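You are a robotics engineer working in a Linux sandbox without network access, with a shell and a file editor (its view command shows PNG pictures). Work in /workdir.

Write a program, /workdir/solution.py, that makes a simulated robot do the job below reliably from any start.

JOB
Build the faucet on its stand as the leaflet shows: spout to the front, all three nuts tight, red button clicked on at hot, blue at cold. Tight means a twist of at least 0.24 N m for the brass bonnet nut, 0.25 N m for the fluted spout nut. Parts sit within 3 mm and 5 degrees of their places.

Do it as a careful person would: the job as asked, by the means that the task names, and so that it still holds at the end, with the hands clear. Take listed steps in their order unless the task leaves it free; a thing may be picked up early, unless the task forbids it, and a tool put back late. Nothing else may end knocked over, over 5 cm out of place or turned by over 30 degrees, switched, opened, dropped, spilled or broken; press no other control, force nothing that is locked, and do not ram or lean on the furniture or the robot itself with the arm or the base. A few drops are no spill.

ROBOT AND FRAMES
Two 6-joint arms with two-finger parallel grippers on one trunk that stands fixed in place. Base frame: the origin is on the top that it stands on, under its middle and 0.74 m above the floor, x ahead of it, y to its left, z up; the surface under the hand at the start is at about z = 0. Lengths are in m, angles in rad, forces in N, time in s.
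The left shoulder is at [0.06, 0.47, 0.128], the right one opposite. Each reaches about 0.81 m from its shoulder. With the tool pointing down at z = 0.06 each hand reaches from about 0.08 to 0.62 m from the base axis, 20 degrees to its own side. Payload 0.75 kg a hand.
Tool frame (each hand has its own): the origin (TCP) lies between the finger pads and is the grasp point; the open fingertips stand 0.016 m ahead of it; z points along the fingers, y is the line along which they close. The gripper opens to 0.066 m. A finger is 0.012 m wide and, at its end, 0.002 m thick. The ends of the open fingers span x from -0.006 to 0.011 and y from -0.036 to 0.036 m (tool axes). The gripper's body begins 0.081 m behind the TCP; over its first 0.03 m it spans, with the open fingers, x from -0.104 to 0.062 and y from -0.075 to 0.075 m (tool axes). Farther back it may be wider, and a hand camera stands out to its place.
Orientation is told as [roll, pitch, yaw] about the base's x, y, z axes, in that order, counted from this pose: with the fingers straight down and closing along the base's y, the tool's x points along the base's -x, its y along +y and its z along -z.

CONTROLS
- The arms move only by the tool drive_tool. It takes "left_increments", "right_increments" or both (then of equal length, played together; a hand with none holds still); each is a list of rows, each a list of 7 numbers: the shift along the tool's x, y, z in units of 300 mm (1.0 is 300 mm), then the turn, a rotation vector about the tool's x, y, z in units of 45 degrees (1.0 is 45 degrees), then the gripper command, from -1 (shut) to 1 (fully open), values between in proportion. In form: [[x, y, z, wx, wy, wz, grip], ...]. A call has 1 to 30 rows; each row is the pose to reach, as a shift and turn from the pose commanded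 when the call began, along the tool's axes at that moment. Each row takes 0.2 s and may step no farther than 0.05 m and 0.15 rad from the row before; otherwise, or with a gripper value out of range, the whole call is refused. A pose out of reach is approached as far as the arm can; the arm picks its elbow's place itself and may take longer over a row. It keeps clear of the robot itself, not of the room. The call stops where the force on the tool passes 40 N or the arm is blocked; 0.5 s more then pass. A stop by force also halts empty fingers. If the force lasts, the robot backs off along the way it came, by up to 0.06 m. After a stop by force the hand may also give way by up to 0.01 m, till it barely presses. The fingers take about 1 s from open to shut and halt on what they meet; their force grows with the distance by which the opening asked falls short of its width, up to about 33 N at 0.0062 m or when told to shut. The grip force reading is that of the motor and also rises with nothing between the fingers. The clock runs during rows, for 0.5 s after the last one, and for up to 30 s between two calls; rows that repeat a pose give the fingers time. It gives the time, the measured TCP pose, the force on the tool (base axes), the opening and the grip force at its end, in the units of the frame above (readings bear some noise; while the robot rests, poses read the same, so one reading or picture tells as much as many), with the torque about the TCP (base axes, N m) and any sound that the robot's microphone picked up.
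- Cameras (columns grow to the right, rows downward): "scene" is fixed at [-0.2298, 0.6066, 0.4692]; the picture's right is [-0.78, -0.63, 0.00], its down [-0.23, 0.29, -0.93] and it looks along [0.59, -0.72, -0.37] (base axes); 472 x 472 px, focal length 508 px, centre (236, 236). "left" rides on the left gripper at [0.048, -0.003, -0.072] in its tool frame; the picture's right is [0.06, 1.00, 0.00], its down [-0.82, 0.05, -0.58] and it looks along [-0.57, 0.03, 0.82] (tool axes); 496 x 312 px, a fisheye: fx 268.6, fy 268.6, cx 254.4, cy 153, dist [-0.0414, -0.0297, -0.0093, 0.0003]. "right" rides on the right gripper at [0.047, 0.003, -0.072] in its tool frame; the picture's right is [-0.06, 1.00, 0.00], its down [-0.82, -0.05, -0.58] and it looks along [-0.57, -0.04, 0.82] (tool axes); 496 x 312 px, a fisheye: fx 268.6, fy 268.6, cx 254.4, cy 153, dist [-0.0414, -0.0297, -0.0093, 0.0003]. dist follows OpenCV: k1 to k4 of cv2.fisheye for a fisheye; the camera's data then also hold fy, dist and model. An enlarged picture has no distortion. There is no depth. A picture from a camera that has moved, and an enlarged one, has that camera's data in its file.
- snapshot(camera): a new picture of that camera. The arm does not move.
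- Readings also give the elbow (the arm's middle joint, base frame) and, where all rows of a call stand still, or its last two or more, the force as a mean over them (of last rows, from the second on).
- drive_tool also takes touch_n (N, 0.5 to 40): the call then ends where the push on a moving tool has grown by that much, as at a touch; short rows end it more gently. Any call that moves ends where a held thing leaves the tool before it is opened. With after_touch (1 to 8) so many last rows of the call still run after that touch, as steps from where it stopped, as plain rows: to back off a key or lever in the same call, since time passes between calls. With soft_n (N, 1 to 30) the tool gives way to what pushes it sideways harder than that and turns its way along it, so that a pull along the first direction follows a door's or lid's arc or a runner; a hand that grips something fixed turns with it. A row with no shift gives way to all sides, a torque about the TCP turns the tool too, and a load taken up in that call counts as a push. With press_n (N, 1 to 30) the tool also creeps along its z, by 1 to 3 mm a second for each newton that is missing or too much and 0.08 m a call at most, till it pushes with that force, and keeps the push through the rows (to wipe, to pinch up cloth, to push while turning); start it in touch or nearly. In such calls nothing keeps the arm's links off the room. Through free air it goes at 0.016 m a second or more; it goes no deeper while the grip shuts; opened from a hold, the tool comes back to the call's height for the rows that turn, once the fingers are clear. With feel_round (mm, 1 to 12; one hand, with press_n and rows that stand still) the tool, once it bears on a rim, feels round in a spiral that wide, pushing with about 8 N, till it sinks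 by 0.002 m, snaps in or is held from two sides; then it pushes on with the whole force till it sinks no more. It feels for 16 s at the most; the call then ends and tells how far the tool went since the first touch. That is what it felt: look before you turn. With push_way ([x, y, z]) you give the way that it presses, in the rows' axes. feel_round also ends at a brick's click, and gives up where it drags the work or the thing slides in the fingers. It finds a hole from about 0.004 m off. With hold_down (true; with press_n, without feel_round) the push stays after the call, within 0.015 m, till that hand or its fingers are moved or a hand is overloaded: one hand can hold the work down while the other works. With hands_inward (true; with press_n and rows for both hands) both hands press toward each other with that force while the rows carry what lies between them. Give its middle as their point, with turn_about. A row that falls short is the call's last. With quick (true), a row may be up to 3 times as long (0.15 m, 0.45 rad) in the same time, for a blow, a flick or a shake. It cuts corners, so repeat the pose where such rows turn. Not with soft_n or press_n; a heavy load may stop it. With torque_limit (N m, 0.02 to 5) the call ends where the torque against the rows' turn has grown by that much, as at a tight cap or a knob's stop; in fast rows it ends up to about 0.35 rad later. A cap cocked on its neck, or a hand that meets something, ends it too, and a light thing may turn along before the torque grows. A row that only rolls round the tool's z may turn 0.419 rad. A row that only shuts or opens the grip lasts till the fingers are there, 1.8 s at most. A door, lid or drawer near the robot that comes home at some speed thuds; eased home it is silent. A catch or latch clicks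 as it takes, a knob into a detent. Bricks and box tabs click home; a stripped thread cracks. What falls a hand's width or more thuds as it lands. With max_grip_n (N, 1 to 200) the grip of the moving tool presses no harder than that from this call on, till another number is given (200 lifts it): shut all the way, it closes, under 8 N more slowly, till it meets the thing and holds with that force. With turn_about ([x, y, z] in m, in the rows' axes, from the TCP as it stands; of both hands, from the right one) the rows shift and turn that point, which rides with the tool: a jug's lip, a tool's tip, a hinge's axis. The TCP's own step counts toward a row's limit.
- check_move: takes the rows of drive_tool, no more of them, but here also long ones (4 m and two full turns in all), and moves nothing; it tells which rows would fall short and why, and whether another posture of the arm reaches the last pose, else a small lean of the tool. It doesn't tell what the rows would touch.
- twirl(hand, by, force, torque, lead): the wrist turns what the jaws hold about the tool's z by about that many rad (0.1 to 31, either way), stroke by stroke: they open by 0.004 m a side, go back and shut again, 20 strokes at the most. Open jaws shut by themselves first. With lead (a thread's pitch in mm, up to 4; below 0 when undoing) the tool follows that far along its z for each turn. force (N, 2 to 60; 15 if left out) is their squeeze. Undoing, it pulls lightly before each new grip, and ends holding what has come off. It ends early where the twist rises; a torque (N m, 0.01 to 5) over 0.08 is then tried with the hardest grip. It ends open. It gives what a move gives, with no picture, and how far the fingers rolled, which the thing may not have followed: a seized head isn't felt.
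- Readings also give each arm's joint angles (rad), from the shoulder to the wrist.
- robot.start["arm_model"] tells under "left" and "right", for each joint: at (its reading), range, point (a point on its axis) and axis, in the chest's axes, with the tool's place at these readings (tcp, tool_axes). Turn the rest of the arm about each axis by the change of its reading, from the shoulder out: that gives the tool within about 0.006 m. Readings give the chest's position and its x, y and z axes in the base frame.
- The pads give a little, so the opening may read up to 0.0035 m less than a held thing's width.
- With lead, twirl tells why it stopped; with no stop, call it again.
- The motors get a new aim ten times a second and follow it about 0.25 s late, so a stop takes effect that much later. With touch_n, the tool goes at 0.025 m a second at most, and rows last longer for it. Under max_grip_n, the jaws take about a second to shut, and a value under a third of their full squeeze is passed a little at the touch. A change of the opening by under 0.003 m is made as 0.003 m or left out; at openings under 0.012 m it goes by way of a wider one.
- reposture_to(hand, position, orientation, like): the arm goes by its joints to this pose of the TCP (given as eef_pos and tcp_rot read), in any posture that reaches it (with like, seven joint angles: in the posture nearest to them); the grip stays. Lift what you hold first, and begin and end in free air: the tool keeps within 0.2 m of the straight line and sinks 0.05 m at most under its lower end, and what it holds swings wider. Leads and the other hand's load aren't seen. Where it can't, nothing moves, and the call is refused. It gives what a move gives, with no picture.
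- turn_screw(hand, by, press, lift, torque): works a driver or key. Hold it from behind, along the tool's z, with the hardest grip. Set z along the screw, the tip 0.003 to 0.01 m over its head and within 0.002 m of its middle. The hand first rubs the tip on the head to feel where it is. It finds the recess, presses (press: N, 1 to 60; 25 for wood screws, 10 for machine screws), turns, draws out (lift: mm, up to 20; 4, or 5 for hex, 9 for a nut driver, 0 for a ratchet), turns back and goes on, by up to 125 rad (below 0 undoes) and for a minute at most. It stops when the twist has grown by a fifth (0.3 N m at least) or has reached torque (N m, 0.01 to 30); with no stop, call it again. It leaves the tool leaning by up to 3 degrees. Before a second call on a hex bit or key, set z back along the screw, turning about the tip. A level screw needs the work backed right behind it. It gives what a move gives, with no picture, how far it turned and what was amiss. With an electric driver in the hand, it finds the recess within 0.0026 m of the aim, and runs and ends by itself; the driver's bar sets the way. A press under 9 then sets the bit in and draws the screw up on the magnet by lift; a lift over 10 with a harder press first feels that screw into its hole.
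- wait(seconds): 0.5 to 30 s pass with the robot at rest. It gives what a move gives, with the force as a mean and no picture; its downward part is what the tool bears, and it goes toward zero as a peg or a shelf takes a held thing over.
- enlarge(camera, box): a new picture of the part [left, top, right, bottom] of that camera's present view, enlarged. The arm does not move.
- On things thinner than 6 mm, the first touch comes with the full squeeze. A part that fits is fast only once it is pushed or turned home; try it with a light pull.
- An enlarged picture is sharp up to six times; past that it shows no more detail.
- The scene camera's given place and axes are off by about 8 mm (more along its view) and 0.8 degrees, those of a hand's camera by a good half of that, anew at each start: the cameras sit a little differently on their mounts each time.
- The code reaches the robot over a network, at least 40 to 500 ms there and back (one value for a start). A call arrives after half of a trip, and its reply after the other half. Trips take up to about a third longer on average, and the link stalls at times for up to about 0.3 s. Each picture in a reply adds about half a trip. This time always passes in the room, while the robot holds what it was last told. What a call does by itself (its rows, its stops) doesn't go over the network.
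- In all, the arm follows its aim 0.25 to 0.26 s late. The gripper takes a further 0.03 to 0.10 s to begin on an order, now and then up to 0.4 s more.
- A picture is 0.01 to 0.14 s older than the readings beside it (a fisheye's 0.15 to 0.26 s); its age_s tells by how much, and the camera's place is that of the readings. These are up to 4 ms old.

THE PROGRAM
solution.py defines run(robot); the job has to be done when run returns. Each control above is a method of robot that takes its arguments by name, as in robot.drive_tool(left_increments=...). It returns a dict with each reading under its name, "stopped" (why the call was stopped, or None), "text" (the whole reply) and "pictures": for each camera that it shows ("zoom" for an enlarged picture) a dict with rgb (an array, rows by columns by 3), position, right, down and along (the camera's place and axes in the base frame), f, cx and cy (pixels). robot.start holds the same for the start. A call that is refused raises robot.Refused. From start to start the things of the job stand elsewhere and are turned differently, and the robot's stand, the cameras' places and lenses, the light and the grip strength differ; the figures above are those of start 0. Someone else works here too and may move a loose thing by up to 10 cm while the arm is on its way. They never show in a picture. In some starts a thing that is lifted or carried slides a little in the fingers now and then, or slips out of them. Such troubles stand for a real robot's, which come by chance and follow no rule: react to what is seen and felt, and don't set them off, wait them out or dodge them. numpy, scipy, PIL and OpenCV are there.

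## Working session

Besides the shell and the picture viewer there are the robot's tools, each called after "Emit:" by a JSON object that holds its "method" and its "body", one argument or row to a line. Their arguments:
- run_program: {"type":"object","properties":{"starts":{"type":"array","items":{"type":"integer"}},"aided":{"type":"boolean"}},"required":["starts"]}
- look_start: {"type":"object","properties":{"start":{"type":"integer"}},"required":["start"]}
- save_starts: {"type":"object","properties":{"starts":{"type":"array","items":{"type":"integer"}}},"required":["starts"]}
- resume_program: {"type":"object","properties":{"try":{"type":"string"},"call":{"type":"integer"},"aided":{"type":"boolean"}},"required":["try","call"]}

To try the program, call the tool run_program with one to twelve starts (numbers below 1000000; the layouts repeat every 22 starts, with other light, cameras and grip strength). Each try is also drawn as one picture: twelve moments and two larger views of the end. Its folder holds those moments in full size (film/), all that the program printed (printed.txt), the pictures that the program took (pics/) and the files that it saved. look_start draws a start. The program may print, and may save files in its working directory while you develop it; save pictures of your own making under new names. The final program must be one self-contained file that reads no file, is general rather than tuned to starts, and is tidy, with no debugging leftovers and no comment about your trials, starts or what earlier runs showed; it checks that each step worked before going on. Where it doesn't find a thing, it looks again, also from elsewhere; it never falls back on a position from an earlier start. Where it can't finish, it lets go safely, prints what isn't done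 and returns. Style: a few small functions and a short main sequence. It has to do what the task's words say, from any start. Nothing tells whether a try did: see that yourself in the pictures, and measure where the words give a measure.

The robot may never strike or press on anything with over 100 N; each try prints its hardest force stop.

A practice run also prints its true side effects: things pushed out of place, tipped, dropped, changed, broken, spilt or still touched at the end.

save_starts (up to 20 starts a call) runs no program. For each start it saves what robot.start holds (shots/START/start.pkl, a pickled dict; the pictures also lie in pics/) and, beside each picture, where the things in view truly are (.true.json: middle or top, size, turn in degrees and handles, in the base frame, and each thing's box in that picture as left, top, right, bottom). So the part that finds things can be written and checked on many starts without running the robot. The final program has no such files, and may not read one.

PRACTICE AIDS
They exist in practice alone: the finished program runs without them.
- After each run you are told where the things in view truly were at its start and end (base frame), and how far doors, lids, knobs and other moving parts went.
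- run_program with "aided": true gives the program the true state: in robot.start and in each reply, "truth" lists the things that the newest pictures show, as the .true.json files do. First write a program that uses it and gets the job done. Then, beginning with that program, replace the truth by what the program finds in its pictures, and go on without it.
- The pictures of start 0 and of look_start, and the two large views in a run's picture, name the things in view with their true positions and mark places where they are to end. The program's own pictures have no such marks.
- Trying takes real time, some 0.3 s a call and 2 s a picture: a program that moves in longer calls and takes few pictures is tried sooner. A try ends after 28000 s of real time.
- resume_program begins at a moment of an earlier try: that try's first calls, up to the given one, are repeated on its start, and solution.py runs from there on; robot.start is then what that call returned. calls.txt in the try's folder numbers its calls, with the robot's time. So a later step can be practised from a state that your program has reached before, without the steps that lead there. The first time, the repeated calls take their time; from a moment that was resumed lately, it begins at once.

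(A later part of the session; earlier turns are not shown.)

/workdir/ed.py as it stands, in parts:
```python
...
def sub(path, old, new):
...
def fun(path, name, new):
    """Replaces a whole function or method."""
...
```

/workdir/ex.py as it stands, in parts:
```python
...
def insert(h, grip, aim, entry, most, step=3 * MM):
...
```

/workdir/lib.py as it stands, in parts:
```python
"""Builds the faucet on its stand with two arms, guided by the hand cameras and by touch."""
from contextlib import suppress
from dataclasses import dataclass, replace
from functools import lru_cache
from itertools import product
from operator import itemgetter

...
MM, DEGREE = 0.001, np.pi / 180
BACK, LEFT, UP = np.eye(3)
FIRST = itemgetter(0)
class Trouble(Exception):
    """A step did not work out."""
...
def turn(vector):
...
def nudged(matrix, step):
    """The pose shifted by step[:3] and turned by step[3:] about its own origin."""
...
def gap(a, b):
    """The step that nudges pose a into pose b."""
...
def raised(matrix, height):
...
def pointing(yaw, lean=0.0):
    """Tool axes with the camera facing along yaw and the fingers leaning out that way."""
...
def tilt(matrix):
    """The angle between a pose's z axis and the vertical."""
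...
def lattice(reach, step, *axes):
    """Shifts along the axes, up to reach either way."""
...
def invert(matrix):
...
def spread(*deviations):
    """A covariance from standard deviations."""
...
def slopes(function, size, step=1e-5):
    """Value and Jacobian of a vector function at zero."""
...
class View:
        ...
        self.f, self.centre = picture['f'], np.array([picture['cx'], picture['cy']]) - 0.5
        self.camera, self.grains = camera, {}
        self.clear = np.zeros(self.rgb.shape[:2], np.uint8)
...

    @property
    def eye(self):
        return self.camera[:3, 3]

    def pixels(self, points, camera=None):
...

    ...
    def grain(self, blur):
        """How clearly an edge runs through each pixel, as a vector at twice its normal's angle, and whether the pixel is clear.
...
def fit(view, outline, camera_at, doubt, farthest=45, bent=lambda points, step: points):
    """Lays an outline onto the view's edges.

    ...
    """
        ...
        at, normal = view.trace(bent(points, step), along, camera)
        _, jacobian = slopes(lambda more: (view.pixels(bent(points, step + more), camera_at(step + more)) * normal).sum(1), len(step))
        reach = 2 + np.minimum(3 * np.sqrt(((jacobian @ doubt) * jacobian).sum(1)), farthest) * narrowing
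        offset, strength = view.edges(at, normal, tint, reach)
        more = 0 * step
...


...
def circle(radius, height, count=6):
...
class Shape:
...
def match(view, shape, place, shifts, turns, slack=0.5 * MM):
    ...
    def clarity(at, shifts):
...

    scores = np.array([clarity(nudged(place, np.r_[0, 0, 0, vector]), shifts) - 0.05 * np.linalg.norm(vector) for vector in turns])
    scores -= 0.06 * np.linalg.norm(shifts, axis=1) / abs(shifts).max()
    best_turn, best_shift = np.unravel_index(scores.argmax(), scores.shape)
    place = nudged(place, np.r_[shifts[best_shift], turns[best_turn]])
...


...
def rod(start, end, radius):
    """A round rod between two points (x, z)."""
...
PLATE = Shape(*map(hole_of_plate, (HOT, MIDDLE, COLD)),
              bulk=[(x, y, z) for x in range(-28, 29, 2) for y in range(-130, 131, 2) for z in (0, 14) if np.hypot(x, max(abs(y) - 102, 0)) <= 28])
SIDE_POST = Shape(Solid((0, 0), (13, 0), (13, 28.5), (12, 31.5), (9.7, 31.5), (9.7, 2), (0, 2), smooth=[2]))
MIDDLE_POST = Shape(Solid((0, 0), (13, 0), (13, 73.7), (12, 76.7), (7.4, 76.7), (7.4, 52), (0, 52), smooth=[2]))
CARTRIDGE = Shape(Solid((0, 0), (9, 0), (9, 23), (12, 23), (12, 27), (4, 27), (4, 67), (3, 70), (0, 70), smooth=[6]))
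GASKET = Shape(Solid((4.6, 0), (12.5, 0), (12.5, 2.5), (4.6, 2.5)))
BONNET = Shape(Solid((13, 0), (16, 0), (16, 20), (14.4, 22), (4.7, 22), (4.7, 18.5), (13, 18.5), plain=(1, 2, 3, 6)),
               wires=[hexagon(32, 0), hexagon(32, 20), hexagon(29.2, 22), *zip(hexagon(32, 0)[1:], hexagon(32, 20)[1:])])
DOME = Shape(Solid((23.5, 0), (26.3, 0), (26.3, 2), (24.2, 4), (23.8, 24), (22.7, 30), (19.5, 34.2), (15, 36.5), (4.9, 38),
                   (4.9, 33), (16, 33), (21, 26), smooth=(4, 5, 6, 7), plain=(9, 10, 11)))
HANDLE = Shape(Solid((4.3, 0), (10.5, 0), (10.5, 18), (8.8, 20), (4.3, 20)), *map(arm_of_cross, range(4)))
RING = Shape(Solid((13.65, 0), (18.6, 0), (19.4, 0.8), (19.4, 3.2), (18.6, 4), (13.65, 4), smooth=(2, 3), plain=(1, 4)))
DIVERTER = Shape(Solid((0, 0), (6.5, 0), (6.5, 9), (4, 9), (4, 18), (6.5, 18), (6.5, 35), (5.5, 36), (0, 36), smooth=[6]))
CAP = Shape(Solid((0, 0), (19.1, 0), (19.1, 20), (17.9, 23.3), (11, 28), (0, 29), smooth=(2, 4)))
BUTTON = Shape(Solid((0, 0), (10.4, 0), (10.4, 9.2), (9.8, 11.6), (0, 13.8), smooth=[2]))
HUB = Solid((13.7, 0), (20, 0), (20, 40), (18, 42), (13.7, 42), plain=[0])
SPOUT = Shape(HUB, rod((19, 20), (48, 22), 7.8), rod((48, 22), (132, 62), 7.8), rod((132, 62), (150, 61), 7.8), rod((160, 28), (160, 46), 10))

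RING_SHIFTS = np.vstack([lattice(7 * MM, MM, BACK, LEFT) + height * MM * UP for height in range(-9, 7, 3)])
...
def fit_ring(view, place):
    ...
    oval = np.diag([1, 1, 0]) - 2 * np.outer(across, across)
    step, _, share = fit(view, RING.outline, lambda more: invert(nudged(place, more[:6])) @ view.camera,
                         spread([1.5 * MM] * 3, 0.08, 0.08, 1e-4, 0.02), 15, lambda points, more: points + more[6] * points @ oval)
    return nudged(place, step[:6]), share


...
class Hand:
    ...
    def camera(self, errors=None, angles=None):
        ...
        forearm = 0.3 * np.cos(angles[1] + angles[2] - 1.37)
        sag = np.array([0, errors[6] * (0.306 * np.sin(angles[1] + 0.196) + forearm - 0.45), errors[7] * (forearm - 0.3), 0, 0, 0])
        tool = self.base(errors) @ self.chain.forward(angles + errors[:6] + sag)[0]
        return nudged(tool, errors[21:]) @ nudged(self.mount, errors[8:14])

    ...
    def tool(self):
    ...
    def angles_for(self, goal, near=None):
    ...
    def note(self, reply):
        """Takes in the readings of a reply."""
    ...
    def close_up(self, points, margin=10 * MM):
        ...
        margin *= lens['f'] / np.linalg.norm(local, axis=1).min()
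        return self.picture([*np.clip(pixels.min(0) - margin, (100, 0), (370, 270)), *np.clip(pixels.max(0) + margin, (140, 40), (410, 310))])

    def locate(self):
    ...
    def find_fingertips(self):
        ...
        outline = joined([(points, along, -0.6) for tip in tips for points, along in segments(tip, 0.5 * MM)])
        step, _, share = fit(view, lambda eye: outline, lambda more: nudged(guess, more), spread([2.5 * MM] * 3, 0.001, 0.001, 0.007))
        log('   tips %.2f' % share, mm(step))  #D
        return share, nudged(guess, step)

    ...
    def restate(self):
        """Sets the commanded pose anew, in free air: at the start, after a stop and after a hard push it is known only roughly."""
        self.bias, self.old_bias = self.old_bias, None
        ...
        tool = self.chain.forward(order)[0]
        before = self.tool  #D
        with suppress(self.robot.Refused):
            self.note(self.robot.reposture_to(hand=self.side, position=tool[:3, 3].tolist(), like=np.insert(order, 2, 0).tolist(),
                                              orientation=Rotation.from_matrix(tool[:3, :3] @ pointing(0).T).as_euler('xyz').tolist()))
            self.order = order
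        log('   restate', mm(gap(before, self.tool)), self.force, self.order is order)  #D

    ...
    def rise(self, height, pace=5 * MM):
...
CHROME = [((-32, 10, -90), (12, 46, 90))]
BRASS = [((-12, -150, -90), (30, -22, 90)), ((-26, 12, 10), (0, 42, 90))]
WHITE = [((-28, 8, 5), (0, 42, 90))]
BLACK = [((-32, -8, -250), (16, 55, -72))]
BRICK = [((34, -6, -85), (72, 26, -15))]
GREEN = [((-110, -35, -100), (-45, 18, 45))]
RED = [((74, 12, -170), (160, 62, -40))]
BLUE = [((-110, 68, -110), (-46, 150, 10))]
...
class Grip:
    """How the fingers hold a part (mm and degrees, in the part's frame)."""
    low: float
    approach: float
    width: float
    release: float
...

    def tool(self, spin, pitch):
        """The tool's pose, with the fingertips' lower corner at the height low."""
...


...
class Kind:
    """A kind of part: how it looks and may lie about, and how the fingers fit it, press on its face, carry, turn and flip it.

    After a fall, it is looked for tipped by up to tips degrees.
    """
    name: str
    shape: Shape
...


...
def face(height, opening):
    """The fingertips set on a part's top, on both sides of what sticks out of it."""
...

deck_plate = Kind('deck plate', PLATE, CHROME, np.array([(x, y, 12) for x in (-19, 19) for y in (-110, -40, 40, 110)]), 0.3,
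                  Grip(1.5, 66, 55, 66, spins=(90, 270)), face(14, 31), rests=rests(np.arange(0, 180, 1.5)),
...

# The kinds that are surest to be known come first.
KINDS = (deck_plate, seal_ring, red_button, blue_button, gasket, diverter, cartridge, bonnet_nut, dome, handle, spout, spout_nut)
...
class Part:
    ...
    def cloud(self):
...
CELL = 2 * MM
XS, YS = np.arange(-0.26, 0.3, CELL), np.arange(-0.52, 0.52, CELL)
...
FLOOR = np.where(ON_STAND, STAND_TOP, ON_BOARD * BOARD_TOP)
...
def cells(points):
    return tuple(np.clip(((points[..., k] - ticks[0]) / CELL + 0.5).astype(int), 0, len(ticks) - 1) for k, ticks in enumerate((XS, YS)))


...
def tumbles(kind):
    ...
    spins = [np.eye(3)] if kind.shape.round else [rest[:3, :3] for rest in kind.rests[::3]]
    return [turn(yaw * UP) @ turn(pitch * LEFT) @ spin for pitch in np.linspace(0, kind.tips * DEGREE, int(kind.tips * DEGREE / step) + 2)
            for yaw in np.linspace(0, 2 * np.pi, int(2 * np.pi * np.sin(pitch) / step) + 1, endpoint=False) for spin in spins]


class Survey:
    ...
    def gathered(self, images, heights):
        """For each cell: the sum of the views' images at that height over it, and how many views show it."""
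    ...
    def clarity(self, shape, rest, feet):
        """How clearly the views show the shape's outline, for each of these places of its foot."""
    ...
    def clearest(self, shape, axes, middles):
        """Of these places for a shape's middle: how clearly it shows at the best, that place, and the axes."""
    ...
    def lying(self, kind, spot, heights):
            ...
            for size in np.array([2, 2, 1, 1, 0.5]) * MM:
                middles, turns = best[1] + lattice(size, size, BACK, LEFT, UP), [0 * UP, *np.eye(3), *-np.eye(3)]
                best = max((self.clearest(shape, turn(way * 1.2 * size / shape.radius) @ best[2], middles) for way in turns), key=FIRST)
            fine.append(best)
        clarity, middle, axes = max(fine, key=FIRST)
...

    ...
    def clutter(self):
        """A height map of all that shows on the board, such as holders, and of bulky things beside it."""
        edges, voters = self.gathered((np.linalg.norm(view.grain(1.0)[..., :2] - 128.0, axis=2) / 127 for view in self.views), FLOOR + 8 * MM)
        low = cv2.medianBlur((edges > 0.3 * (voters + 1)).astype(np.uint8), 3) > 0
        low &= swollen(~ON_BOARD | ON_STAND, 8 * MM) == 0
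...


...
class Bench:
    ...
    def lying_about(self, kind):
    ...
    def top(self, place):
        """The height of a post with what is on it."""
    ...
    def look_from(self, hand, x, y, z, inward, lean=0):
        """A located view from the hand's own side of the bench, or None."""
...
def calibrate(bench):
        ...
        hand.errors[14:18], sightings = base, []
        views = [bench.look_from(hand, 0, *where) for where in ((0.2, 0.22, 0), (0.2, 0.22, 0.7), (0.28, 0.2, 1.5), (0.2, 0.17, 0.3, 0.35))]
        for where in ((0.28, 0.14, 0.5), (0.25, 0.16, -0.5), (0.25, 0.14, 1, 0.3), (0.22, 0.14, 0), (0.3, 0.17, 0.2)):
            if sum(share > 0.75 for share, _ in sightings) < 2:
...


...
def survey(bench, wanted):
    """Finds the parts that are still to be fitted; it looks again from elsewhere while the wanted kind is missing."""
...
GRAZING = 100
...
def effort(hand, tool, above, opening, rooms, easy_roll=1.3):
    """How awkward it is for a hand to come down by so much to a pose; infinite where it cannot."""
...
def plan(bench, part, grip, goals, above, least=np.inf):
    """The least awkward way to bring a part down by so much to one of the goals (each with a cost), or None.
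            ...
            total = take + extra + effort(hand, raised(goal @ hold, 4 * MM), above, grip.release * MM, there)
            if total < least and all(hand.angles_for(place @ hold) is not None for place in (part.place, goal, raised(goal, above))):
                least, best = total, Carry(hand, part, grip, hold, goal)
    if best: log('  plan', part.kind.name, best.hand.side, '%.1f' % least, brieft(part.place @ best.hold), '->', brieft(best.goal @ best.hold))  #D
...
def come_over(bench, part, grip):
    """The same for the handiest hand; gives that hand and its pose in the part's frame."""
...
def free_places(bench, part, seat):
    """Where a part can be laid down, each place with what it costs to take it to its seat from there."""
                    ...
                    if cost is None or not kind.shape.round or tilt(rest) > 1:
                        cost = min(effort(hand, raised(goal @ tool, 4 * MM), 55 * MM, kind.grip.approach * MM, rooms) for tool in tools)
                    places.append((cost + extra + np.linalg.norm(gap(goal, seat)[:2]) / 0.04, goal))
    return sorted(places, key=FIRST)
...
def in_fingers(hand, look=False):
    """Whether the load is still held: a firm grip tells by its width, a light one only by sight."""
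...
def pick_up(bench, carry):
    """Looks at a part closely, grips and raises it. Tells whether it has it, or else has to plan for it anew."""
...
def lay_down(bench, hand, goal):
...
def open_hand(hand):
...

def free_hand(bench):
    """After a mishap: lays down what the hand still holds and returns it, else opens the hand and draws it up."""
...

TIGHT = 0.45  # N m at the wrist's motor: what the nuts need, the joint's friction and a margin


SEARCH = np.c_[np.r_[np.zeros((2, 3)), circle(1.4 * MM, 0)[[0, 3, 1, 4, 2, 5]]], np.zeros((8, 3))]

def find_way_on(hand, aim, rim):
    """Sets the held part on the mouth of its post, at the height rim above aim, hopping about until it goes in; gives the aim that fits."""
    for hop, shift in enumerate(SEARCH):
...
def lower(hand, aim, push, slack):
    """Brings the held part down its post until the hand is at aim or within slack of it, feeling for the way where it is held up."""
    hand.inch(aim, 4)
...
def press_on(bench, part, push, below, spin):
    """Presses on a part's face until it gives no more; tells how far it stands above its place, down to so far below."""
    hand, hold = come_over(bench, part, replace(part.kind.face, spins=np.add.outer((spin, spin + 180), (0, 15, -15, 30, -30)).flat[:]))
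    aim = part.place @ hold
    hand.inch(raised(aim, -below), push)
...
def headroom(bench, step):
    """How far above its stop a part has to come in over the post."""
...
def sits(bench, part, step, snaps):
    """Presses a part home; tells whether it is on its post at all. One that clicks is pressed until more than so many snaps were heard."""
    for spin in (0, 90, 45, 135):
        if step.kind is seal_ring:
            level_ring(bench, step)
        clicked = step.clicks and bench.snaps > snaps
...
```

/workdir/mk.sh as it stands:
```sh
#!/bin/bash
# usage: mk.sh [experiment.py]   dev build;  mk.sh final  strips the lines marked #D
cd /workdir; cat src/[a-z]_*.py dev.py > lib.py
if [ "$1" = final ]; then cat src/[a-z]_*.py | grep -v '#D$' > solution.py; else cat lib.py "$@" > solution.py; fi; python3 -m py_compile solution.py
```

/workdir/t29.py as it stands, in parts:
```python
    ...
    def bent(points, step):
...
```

```bash
cd /workdir; cp lib.py /tmp/lib_before.py; cat > /tmp/e4.py <<'E'
from ed import *
sub('a', '''"""Builds the faucet on its stand with two arms, guided by the hand cameras and by touch."""
''', '''"""Builds the faucet on its stand with two arms, guided by the hand cameras and by touch.

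Each hand finds where it truly is from the edges of the board and the stand. The parts are found by their colours and outlines,
looked at closely before and after they are gripped, and felt onto their posts. The main sequence is at the end of the file.
"""
''')
sub('a', '''        _, jacobian = slopes(lambda more: (view.pixels(bent(points, step + more), camera_at(step + more)) * normal).sum(1), len(step))
''', '''        _, jacobian = slopes(lambda more: (view.pixels(bent(points, step + more), camera_at(step + more)) * normal).sum(1),
                             len(step))
''')
sub('b', '''    scores = np.array([clarity(nudged(place, np.r_[0, 0, 0, vector]), shifts) - 0.05 * np.linalg.norm(vector) for vector in turns])
    scores -= 0.06 * np.linalg.norm(shifts, axis=1) / abs(shifts).max()
''', '''    scores = np.array([clarity(nudged(place, np.r_[0, 0, 0, vector]), shifts) for vector in turns])
    scores -= 0.05 * np.linalg.norm(turns, axis=1)[:, None] + 0.06 * np.linalg.norm(shifts, axis=1) / abs(shifts).max()
''')
sub('b', "for z in (0, 14) if np.hypot(", "for z in (0, 14)\n                    if np.hypot(")
sub('b', "rod((132, 62), (150, 61), 7.8), rod((160", "rod((132, 62), (150, 61), 7.8),\n              rod((160")
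sub('b', '''    step, _, share = fit(view, RING.outline, lambda more: invert(nudged(place, more[:6])) @ view.camera,
                         spread([1.5 * MM] * 3, 0.08, 0.08, 1e-4, 0.02), 15, lambda points, more: points + more[6] * points @ oval)
''', '''    doubt = spread([1.5 * MM] * 3, 0.08, 0.08, 1e-4, 0.02)
    step, _, share = fit(view, RING.outline, lambda more: invert(nudged(place, more[:6])) @ view.camera, doubt,
                         farthest=15, bent=lambda points, more: points + more[6] * points @ oval)
''')
sub('c', '''        sag = np.array([0, errors[6] * (0.306 * np.sin(angles[1] + 0.196) + forearm - 0.45), errors[7] * (forearm - 0.3), 0, 0, 0])
''', '''        upper_arm = 0.306 * np.sin(angles[1] + 0.196)
        sag = np.array([0, errors[6] * (upper_arm + forearm - 0.45), errors[7] * (forearm - 0.3), 0, 0, 0])
''')
sub('c', "(100, 0), (370, 270)), *np.clip(", "(100, 0), (370, 270)),\n                             *np.clip(")
sub('c', '''        step, _, share = fit(view, lambda eye: outline, lambda more: nudged(guess, more), spread([2.5 * MM] * 3, 0.001, 0.001, 0.007))
''', '''        doubt = spread([2.5 * MM] * 3, 0.001, 0.001, 0.007)
        step, _, share = fit(view, lambda eye: outline, lambda more: nudged(guess, more), doubt)
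''')
sub('c', "Sets the commanded pose anew, in free air: at the start, after a stop and after a hard push it is known only roughly.", "Sets the commanded pose anew, in free air: at the start and after a stop or a hard push it is known only roughly.")
sub('c', '''        before = self.tool  #D
        with suppress(self.robot.Refused):
            self.note(self.robot.reposture_to(hand=self.side, position=tool[:3, 3].tolist(), like=np.insert(order, 2, 0).tolist(),
                                              orientation=Rotation.from_matrix(tool[:3, :3] @ pointing(0).T).as_euler('xyz').tolist()))
''', '''        orientation = Rotation.from_matrix(tool[:3, :3] @ pointing(0).T).as_euler('xyz')
        before = self.tool  #D
        with suppress(self.robot.Refused):
            self.note(self.robot.reposture_to(hand=self.side, position=tool[:3, 3].tolist(), orientation=orientation.tolist(),
                                              like=np.insert(order, 2, 0).tolist()))
''')
s = open('src/d_parts.py').read()
a, b = s.index("deck_plate = Kind("), s.index("# The kinds that are surest")
s = s[:a] + '''def every(degrees, first=0):
    return tuple(range(first, 360, degrees))


deck_plate = Kind('deck plate', PLATE, CHROME, clarity=0.3,
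                  spots=np.array([(x, y, 12) for x in (-19, 19) for y in (-110, -40, 40, 110)]),
                  rests=rests(np.arange(0, 180, 1.5)), face=face(14, 31),
                  grip=Grip(1.5, 66, 55, 66, spins=(90, 270)), carry=Grip(2.5, 26, 14, 26, aside=21, spins=(90, 270)))
cartridge = Kind('cartridge', CARTRIDGE, WHITE, clarity=0.25, spots=circle(8, 25), count=2, tips=180, face=face(27, 13),
                 grip=Grip(30, 24, 7, 22), flip=Grip(30, 17, 7, 22, rises=(0, 9, 18, 26)))
gasket = Kind('gasket', GASKET, BRICK, clarity=0.3, spots=circle(8.5, 2.5), count=2, tips=90,
              rests=rests() + rests(height=8.4), face=face(2.5, 13), grip=Grip(-2, 37, 24, 36))
bonnet_nut = Kind('bonnet nut', BONNET, BRASS, clarity=0.25, spots=circle(10, 22), count=2, tips=180,
                  rests=rests(range(0, 60, 10)), face=face(22, 14),
                  grip=Grip(6, 46, 31, 46, spins=every(60)), flip=Grip(6, 48, 34, 48, give=5, spins=every(60, 30)))
diverter = Kind('diverter', DIVERTER, GREEN, clarity=0.15, spots=np.outer([21, 25, 29, 33], UP),
                rests=rests() + rests(every(10), 90, 6.5), face=face(36, 0),
                grip=Grip(24, 27, 11.5, 24), carry=Grip(28, 17.5, 11.5, 20))
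seal_ring = Kind('seal ring', RING, BLACK, clarity=0.3, spots=circle(16.5, 4, 8), count=2,
                 rests=rests() + rests(height=8), face=face(4, 31), grip=Grip(-3, 52, 39, 50, shut=38.8, spins=every(30)))
spout = Kind('spout', SPOUT, CHROME, clarity=0.2,
             spots=np.r_[circle(16, 42, 4), [(35, 0, 24), (60, 0, 30), (90, 0, 45), (120, 0, 60), (145, 0, 64)]],
             rests=sum((rests(every(2), pitch, pitch / 3) for pitch in (3, 7, 11, 15)), ()), droop=11, face=face(42, 31),
             grip=Grip(32.5, 54, 39.6, 54, spins=(90, 270), pitches=(0, 4, -4, 8, -8)),
             carry=Grip(17, 34, 15, 36, along=55, spins=(0, 180)), lever=Grip(38, 34, 15, 30, along=100, spins=(0, 180)))
spout_nut = Kind('spout nut', CAP, CHROME, clarity=0.28, spots=circle(9, 27), face=face(29, 0), grip=Grip(8, 52, 37, 50))
dome = Kind('dome', DOME, CHROME, clarity=0.35, spots=circle(13, 36), count=2, tips=180, face=face(37.7, 14),
            grip=Grip(10, 64, 49, 62), flip=Grip(10, 64, 50, 64, give=4.5))
BETWEEN_ARMS = Grip(5, 38, 23, 35, give=4, spins=every(90, 45))
handle = Kind('handle', HANDLE, CHROME, clarity=0.18, spots=np.r_[circle(26, 14, 4), circle(17, 13, 4)], count=2,
              rests=rests(range(0, 90, 6)), face=face(20, 12), grip=BETWEEN_ARMS, lever=BETWEEN_ARMS)
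red_button = Kind('red button', BUTTON, RED, clarity=0.35, spots=circle(4, 12), face=face(13.5, 0), grip=Grip(3, 33, 19.6, 33))
blue_button = replace(red_button, name='blue button', colour=BLUE, clarity=0.25)

# A ring stays round only in a light grip, in a firmer one while it is round the diverter, or held by its wall.
# It is not quite round, so a light grip holds only across some of its diameters.
RING_ON_PEG = [replace(seal_ring.grip, shut=shut, spins=every(30, spin))
               for spin, shut in ((0, 38.8), (0, 38.8), (0, 38.8), (7, 38.8), (23, 38.8), (15, 38.8), (11, 38.5), (19, 38.5))]
RING_ON_POST = replace(seal_ring.grip, shut=37.4, spins=every(15))
RING_BY_WALL = Grip(0.8, 17, 5.5, 12.5, aside=16, pitches=(0, 4, -4, 8, -8))

''' + s[b:]
open('src/d_parts.py', 'w').write(s)
sub('d', '''    """How the fingers hold a part (mm and degrees, in the part's frame)."""''',
'''    """How the fingers hold a part (mm and degrees, in the part's frame).

    They come down to the height low, opened to approach; told to close to shut, they rest at width, within give.
    """''')
sub('d', '''    """A kind of part: how it looks and may lie about, and how the fingers fit it, press on its face, carry, turn and flip it.

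    After a fall, it is looked for tipped by up to tips degrees.
''', '''    """A kind of part: how it looks and may lie about, and how the fingers fit it, press on its face, carry, turn and flip it.

    It has its colour at the spots (mm), and its outline shows with at least that clarity.
    After a fall, it is looked for tipped by up to tips degrees. Laid down, it leans by droop degrees.
''')
sub('e', '''    return tuple(np.clip(((points[..., k] - ticks[0]) / CELL + 0.5).astype(int), 0, len(ticks) - 1) for k, ticks in enumerate((XS, YS)))''',
'''    return tuple(np.clip(((points[..., k] - ticks[0]) / CELL + 0.5).astype(int), 0, len(ticks) - 1)
                 for k, ticks in enumerate((XS, YS)))''')
sub('e', '''    return [turn(yaw * UP) @ turn(pitch * LEFT) @ spin for pitch in np.linspace(0, kind.tips * DEGREE, int(kind.tips * DEGREE / step) + 2)
''', '''    return [turn(yaw * UP) @ turn(pitch * LEFT) @ spin
            for pitch in np.linspace(0, kind.tips * DEGREE, int(kind.tips * DEGREE / step) + 2)
''')
sub('e', '''                middles, turns = best[1] + lattice(size, size, BACK, LEFT, UP), [0 * UP, *np.eye(3), *-np.eye(3)]
                best = max((self.clearest(shape, turn(way * 1.2 * size / shape.radius) @ best[2], middles) for way in turns), key=FIRST)
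''', '''                middles = best[1] + lattice(size, size, BACK, LEFT, UP)
                turns = np.vstack([0 * UP, np.eye(3), -np.eye(3)]) * 1.2 * size / shape.radius
                best = max((self.clearest(shape, turn(vector) @ best[2], middles) for vector in turns), key=FIRST)
''')
sub('e', '''        edges, voters = self.gathered((np.linalg.norm(view.grain(1.0)[..., :2] - 128.0, axis=2) / 127 for view in self.views), FLOOR + 8 * MM)
''', '''        edged = (np.linalg.norm(view.grain(1.0)[..., :2] - 128.0, axis=2) / 127 for view in self.views)
        edges, voters = self.gathered(edged, FLOOR + 8 * MM)
''')
sub('f', '''        views = [bench.look_from(hand, 0, *where) for where in ((0.2''', '''        views = [bench.look_from(hand, 0, *where)
                 for where in ((0.2''')
sub('f', '''            if total < least and all(hand.angles_for(place @ hold) is not None for place in (part.place, goal, raised(goal, above))):
''', '''            if total < least and all(hand.reaches(place @ hold) for place in (part.place, goal, raised(goal, above))):
''')
sub('c', '''    @property
    def shoulder(self):''', '''    def reaches(self, goal):
        return self.angles_for(goal) is not None

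    @property
    def shoulder(self):''')
sub('f', "kind.grip.approach * MM, rooms) for tool in tools)", "kind.grip.approach * MM, rooms)\n                                   for tool in tools)")
fun('g', 'free_hand', '''
def place_for_load(bench, hand):
    """The handiest free place for what the hand holds, or None."""
    part, hold = Part(hand.load.kind, hand.tool @ hand.load.place), invert(hand.load.place)
    rooms, least, best = bench.rooms(part), np.inf, None
    for cost, goal in free_places(bench, part, part.place):
        if cost < least:
            cost += effort(hand, raised(goal @ hold, 4 * MM), 30 * MM, hand.grip.release * MM, rooms)
        if cost < least:
            least, best = cost, goal
    return best


def free_hand(bench):
    """After a mishap: lays down what the hand still holds and returns it, else opens the hand and draws it up."""
    hand = bench.busy
    if hand is None:
        return None
    if hand.load and in_fingers(hand) and (goal := place_for_load(bench, hand)) is not None:
        place = hand.tool @ hand.load.place
        hand.rise(np.clip(bench.top(place) + 5 * MM - place[2, 3], 5 * MM, 90 * MM))
        return lay_down(bench, hand, goal)
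    open_hand(hand)
    return None
''')
sub('g', '''    """Sets the held part on the mouth of its post, at the height rim above aim, hopping about until it goes in; gives the aim that fits."""''',
'''    """Sets the held part on the mouth of its post, at the height rim above aim, and hops about until it goes in.

    Gives the aim that fits.
    """''')
sub('g', "Brings the held part down its post until the hand is at aim or within slack of it, feeling for the way where it is held up.", "Brings the held part down its post until the hand is at aim or within slack of it; held up, it feels for the way.")
sub('g', '''    hand, hold = come_over(bench, part, replace(part.kind.face, spins=np.add.outer((spin, spin + 180), (0, 15, -15, 30, -30)).flat[:]))
''', '''    spins = [spin + half + more for half in (0, 180) for more in (0, 15, -15, 30, -30)]
    hand, hold = come_over(bench, part, replace(part.kind.face, spins=spins))
''')
sub('g', '''TIGHT = 0.45  # N m at the wrist's motor: what the nuts need, the joint's friction and a margin


SEARCH''', '''TIGHT = 0.45  # N m at the wrist's motor: what the nuts need, the joint's friction and a margin
SEARCH''')
sub('h', '''    """Presses a part home; tells whether it is on its post at all. One that clicks is pressed until more than so many snaps were heard."""''',
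'''    """Presses a part home; tells whether it is on its post at all.

    One that clicks is pressed until more than so many snaps were heard.
    """''')
fun('h', 'fetch', '''
def grip_for(part, attempt):
    if part.kind is seal_ring:
        on_peg = part.cloud()[:, 2].min() > FLOOR[cells(part.place[:3, 3])] + 4 * MM
        return RING_ON_PEG[attempt] if on_peg else RING_BY_WALL
    return part.kind.flip if part.kind.flip and tilt(part.place) > 1 else part.kind.grip


def fetch(bench, step):
    """Takes up a part for the step, by way of a free place where it lies askew or where one grip or one hand will not do."""
    kind, seat, relaid = step.kind, step.place(step.seat), False
    if not bench.lying_about(kind):
        survey(bench, kind)
    part = min(bench.lying_about(kind), key=lambda part: (tilt(part.place) > 0.25, np.linalg.norm(gap(part.place, seat)[:2])))
    goals = [(0, step.place(step.stop, yaw + step.ahead)) for yaw in step.yaws]
    for attempt in range(8):
        askew, grip = kind not in (spout, seal_ring) and part.askew(), grip_for(part, attempt)
        carry = None if askew else plan(bench, part, grip, goals, headroom(bench, step), np.inf if relaid else GRAZING)
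        if carry and pick_up(bench, carry):
            return carry
        if not carry:
            places = free_places(bench, part, seat) if askew or not relaid else []
            relay = plan(bench, part, kind.carry or grip, places, 30 * MM)
            if not relay:
                raise Trouble(f'the {kind.name} cannot be reached')
            if pick_up(bench, relay):
                part, relaid = lay_down(bench, relay.hand, relay.goal), True
    raise Trouble(f'the {kind.name} does not come along')
''')
E
python3 /tmp/e4.py; ./mk.sh; awk 'length($0)>130{print FILENAME":"FNR": "$0}' src/*.py | grep -v '#D$' | cut -c5-; cat > /tmp/cmp.py <<'E'
import sys,importlib.util,dataclasses,numpy as np
def load(p):
    spec=importlib.util.spec_from_file_location('lib',p); m=importlib.util.module_from_spec(spec); sys.modules['lib']=m; spec.loader.exec_module(m); return m
a,b=load('/tmp/lib_before.py'),load('/workdir/lib.py')
def same(x,y):
    if dataclasses.is_dataclass(x): return all(same(getattr(x,f.name),getattr(y,f.name)) for f in dataclasses.fields(x))
    if hasattr(x,'cloud'): return same(x.cloud,y.cloud)
    if x is None or isinstance(x,str): return x==y
    return np.shape(x)==np.shape(y) and np.allclose(np.array(x,float),np.array(y,float))
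print([same(x,y) for x,y in zip([*a.KINDS,*a.RING_ON_PEG,a.RING_ON_POST,a.RING_BY_WALL],[*b.KINDS,*b.RING_ON_PEG,b.RING_ON_POST,b.RING_BY_WALL])])
E
python3 /tmp/cmp.py; python3 t47.py; cat t4.py | head -30
```

```text
[True, True, True, True, True, True, True, True, True, True, True, True, True, True, True, True, True, True, True, True, True, True]
97
  plan cartridge left 15.9 (-88.0 169.5 38.5 h-10 l52) -> (-113.8 146.4 71.9 h-30 l27)
       -> (-120.0 150.0 0.0 y150 t0.0) 8s [-7.  0. 72.]
99
  plan cartridge left 23.9 (-13.2 230.0 35.9 h-76 l38) -> (-125.2 155.9 69.0 h-120 l50)
       -> (-120.0 165.0 0.0 y60 t0.0) 3s [-10.   0.  69.]
109
      NO PLAN
import sys, json, glob, pickle, time
import lib
from lib import *
NAME={'plate':deck_plate,'seal ring':seal_ring,'red':red_button,'blue':blue_button,'gasket':gasket,'diverter':diverter,'cartridge':cartridge,'bonnet':bonnet_nut,'dome':dome,'handle':handle,'swing':spout,'spout nut':spout_nut}
HOME={deck_plate:[(120,0,12)],seal_ring:[(150,-246,20),(150,-316,20)],red_button:[(92,266,12)],blue_button:[(92,200,12)],gasket:[(-44,252,20.4),(-44,-252,20.4)],diverter:[(96,-250,12)],cartridge:[(-44,196,12),(-44,-196,12)],bonnet_nut:[(-38,326,12),(-38,-316,12)],dome:[(26,208,12),(26,-208,12)],handle:[(40,298,12),(40,-298,12)],spout:[(149,172,13)],spout_nut:[(110,-180,12)]}
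class R: pass
for s in map(int,sys.argv[1:]):
    r=R(); r.start=pickle.load(open('shots/%d/start.pkl'%s,'rb'))
    x0=0.289 if s in (0,1,3,6,8,10,12,13,15,17,18,19) else 0.389
    T={}
    for f in sorted(glob.glob('shots/%d/pics/*.true.json'%s)):
        for t in json.load(open(f))['things']: T[(t['name'],tuple(t['centre']))]=t
    b=Bench(r)
    for h in b.hands: h.kit=pose((x0,-0.08,0))
    for k,homes in HOME.items():
        ts=[t for t in T.values() if any(n in t['name'] and kk is k for n,kk in NAME.items())]
        for hm in homes:
            p=pose(np.array(hm)*MM)
            if k is spout: p=upright(.149,.172,.012)@rests((90,),3,1)[0]
            else:
                for t in ts:
                    c=np.array(t['centre'])-[x0,-.08,0]
                    if len(homes)==1 or (k is not seal_ring and c[1]*hm[1]>0):
                        p=upright(c[0],c[1],max(t['foot_top_z'][0],0),np.radians(t['yaw']+90))
                        if t['tilt']>80: p=upright(.150,-.286,.012)@rests((150,),90,6.5)[0]
                        elif t['tilt']>3: p=settled(k.shape,p); print('settled',brief(p),t['tilt'],t['foot_top_z'])
            b.loose.append(Part(k,p))
    out=[]
    lib.log=lambda *a: out.append(' '.join(map(str,a)))
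    last=[0]
```

```bash
cd /workdir && cat mk.sh && cat full.py && ./mk.sh full.py && wc solution.py && wc src/*
```

```text
#!/bin/bash
# usage: mk.sh [experiment.py]   dev build;  mk.sh final  strips the lines marked #D
cd /workdir; cat src/[a-z]_*.py dev.py > lib.py
if [ "$1" = final ]; then cat src/[a-z]_*.py | grep -v '#D$' > solution.py; else cat lib.py "$@" > solution.py; fi; python3 -m py_compile solution.py

# dev: the real program, but it gives up early when a step takes too many calls
import traceback
STEP_CALLS, ALL_CALLS = 420, 2000
_checkpoint, _mark = checkpoint, [0]
def checkpoint(bench, step):
    _mark[0] = bench.hands[0].robot.n; _checkpoint(bench, step)
_trace_call = trace_call
def trace_call(h, batch):
    _trace_call(h, batch)
    if h.robot.n - _mark[0] > STEP_CALLS or h.robot.n > ALL_CALLS: raise SystemError('too many calls')
_run = run
def run(robot):
    try:
        _run(robot)
    except Exception as e:
        log('  CRASH', traceback.format_exc()[-1500:]); print('CRASH', repr(e))
    log('== END', time.strftime('%H:%M:%S'))
  2071  13445 104542 solution.py
  300  1764 13433 src/a_geometry.py
  175  1404 10200 src/b_shapes.py
  345  2267 18574 src/c_hand.py
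  129   870  6437 src/d_parts.py
  216  1579 12326 src/e_scene.py
  248  1639 12575 src/f_bench.py
  296  1747 13292 src/g_skills.py
  224  1196  9694 src/h_steps.py
 1933 12466 96531 total
```

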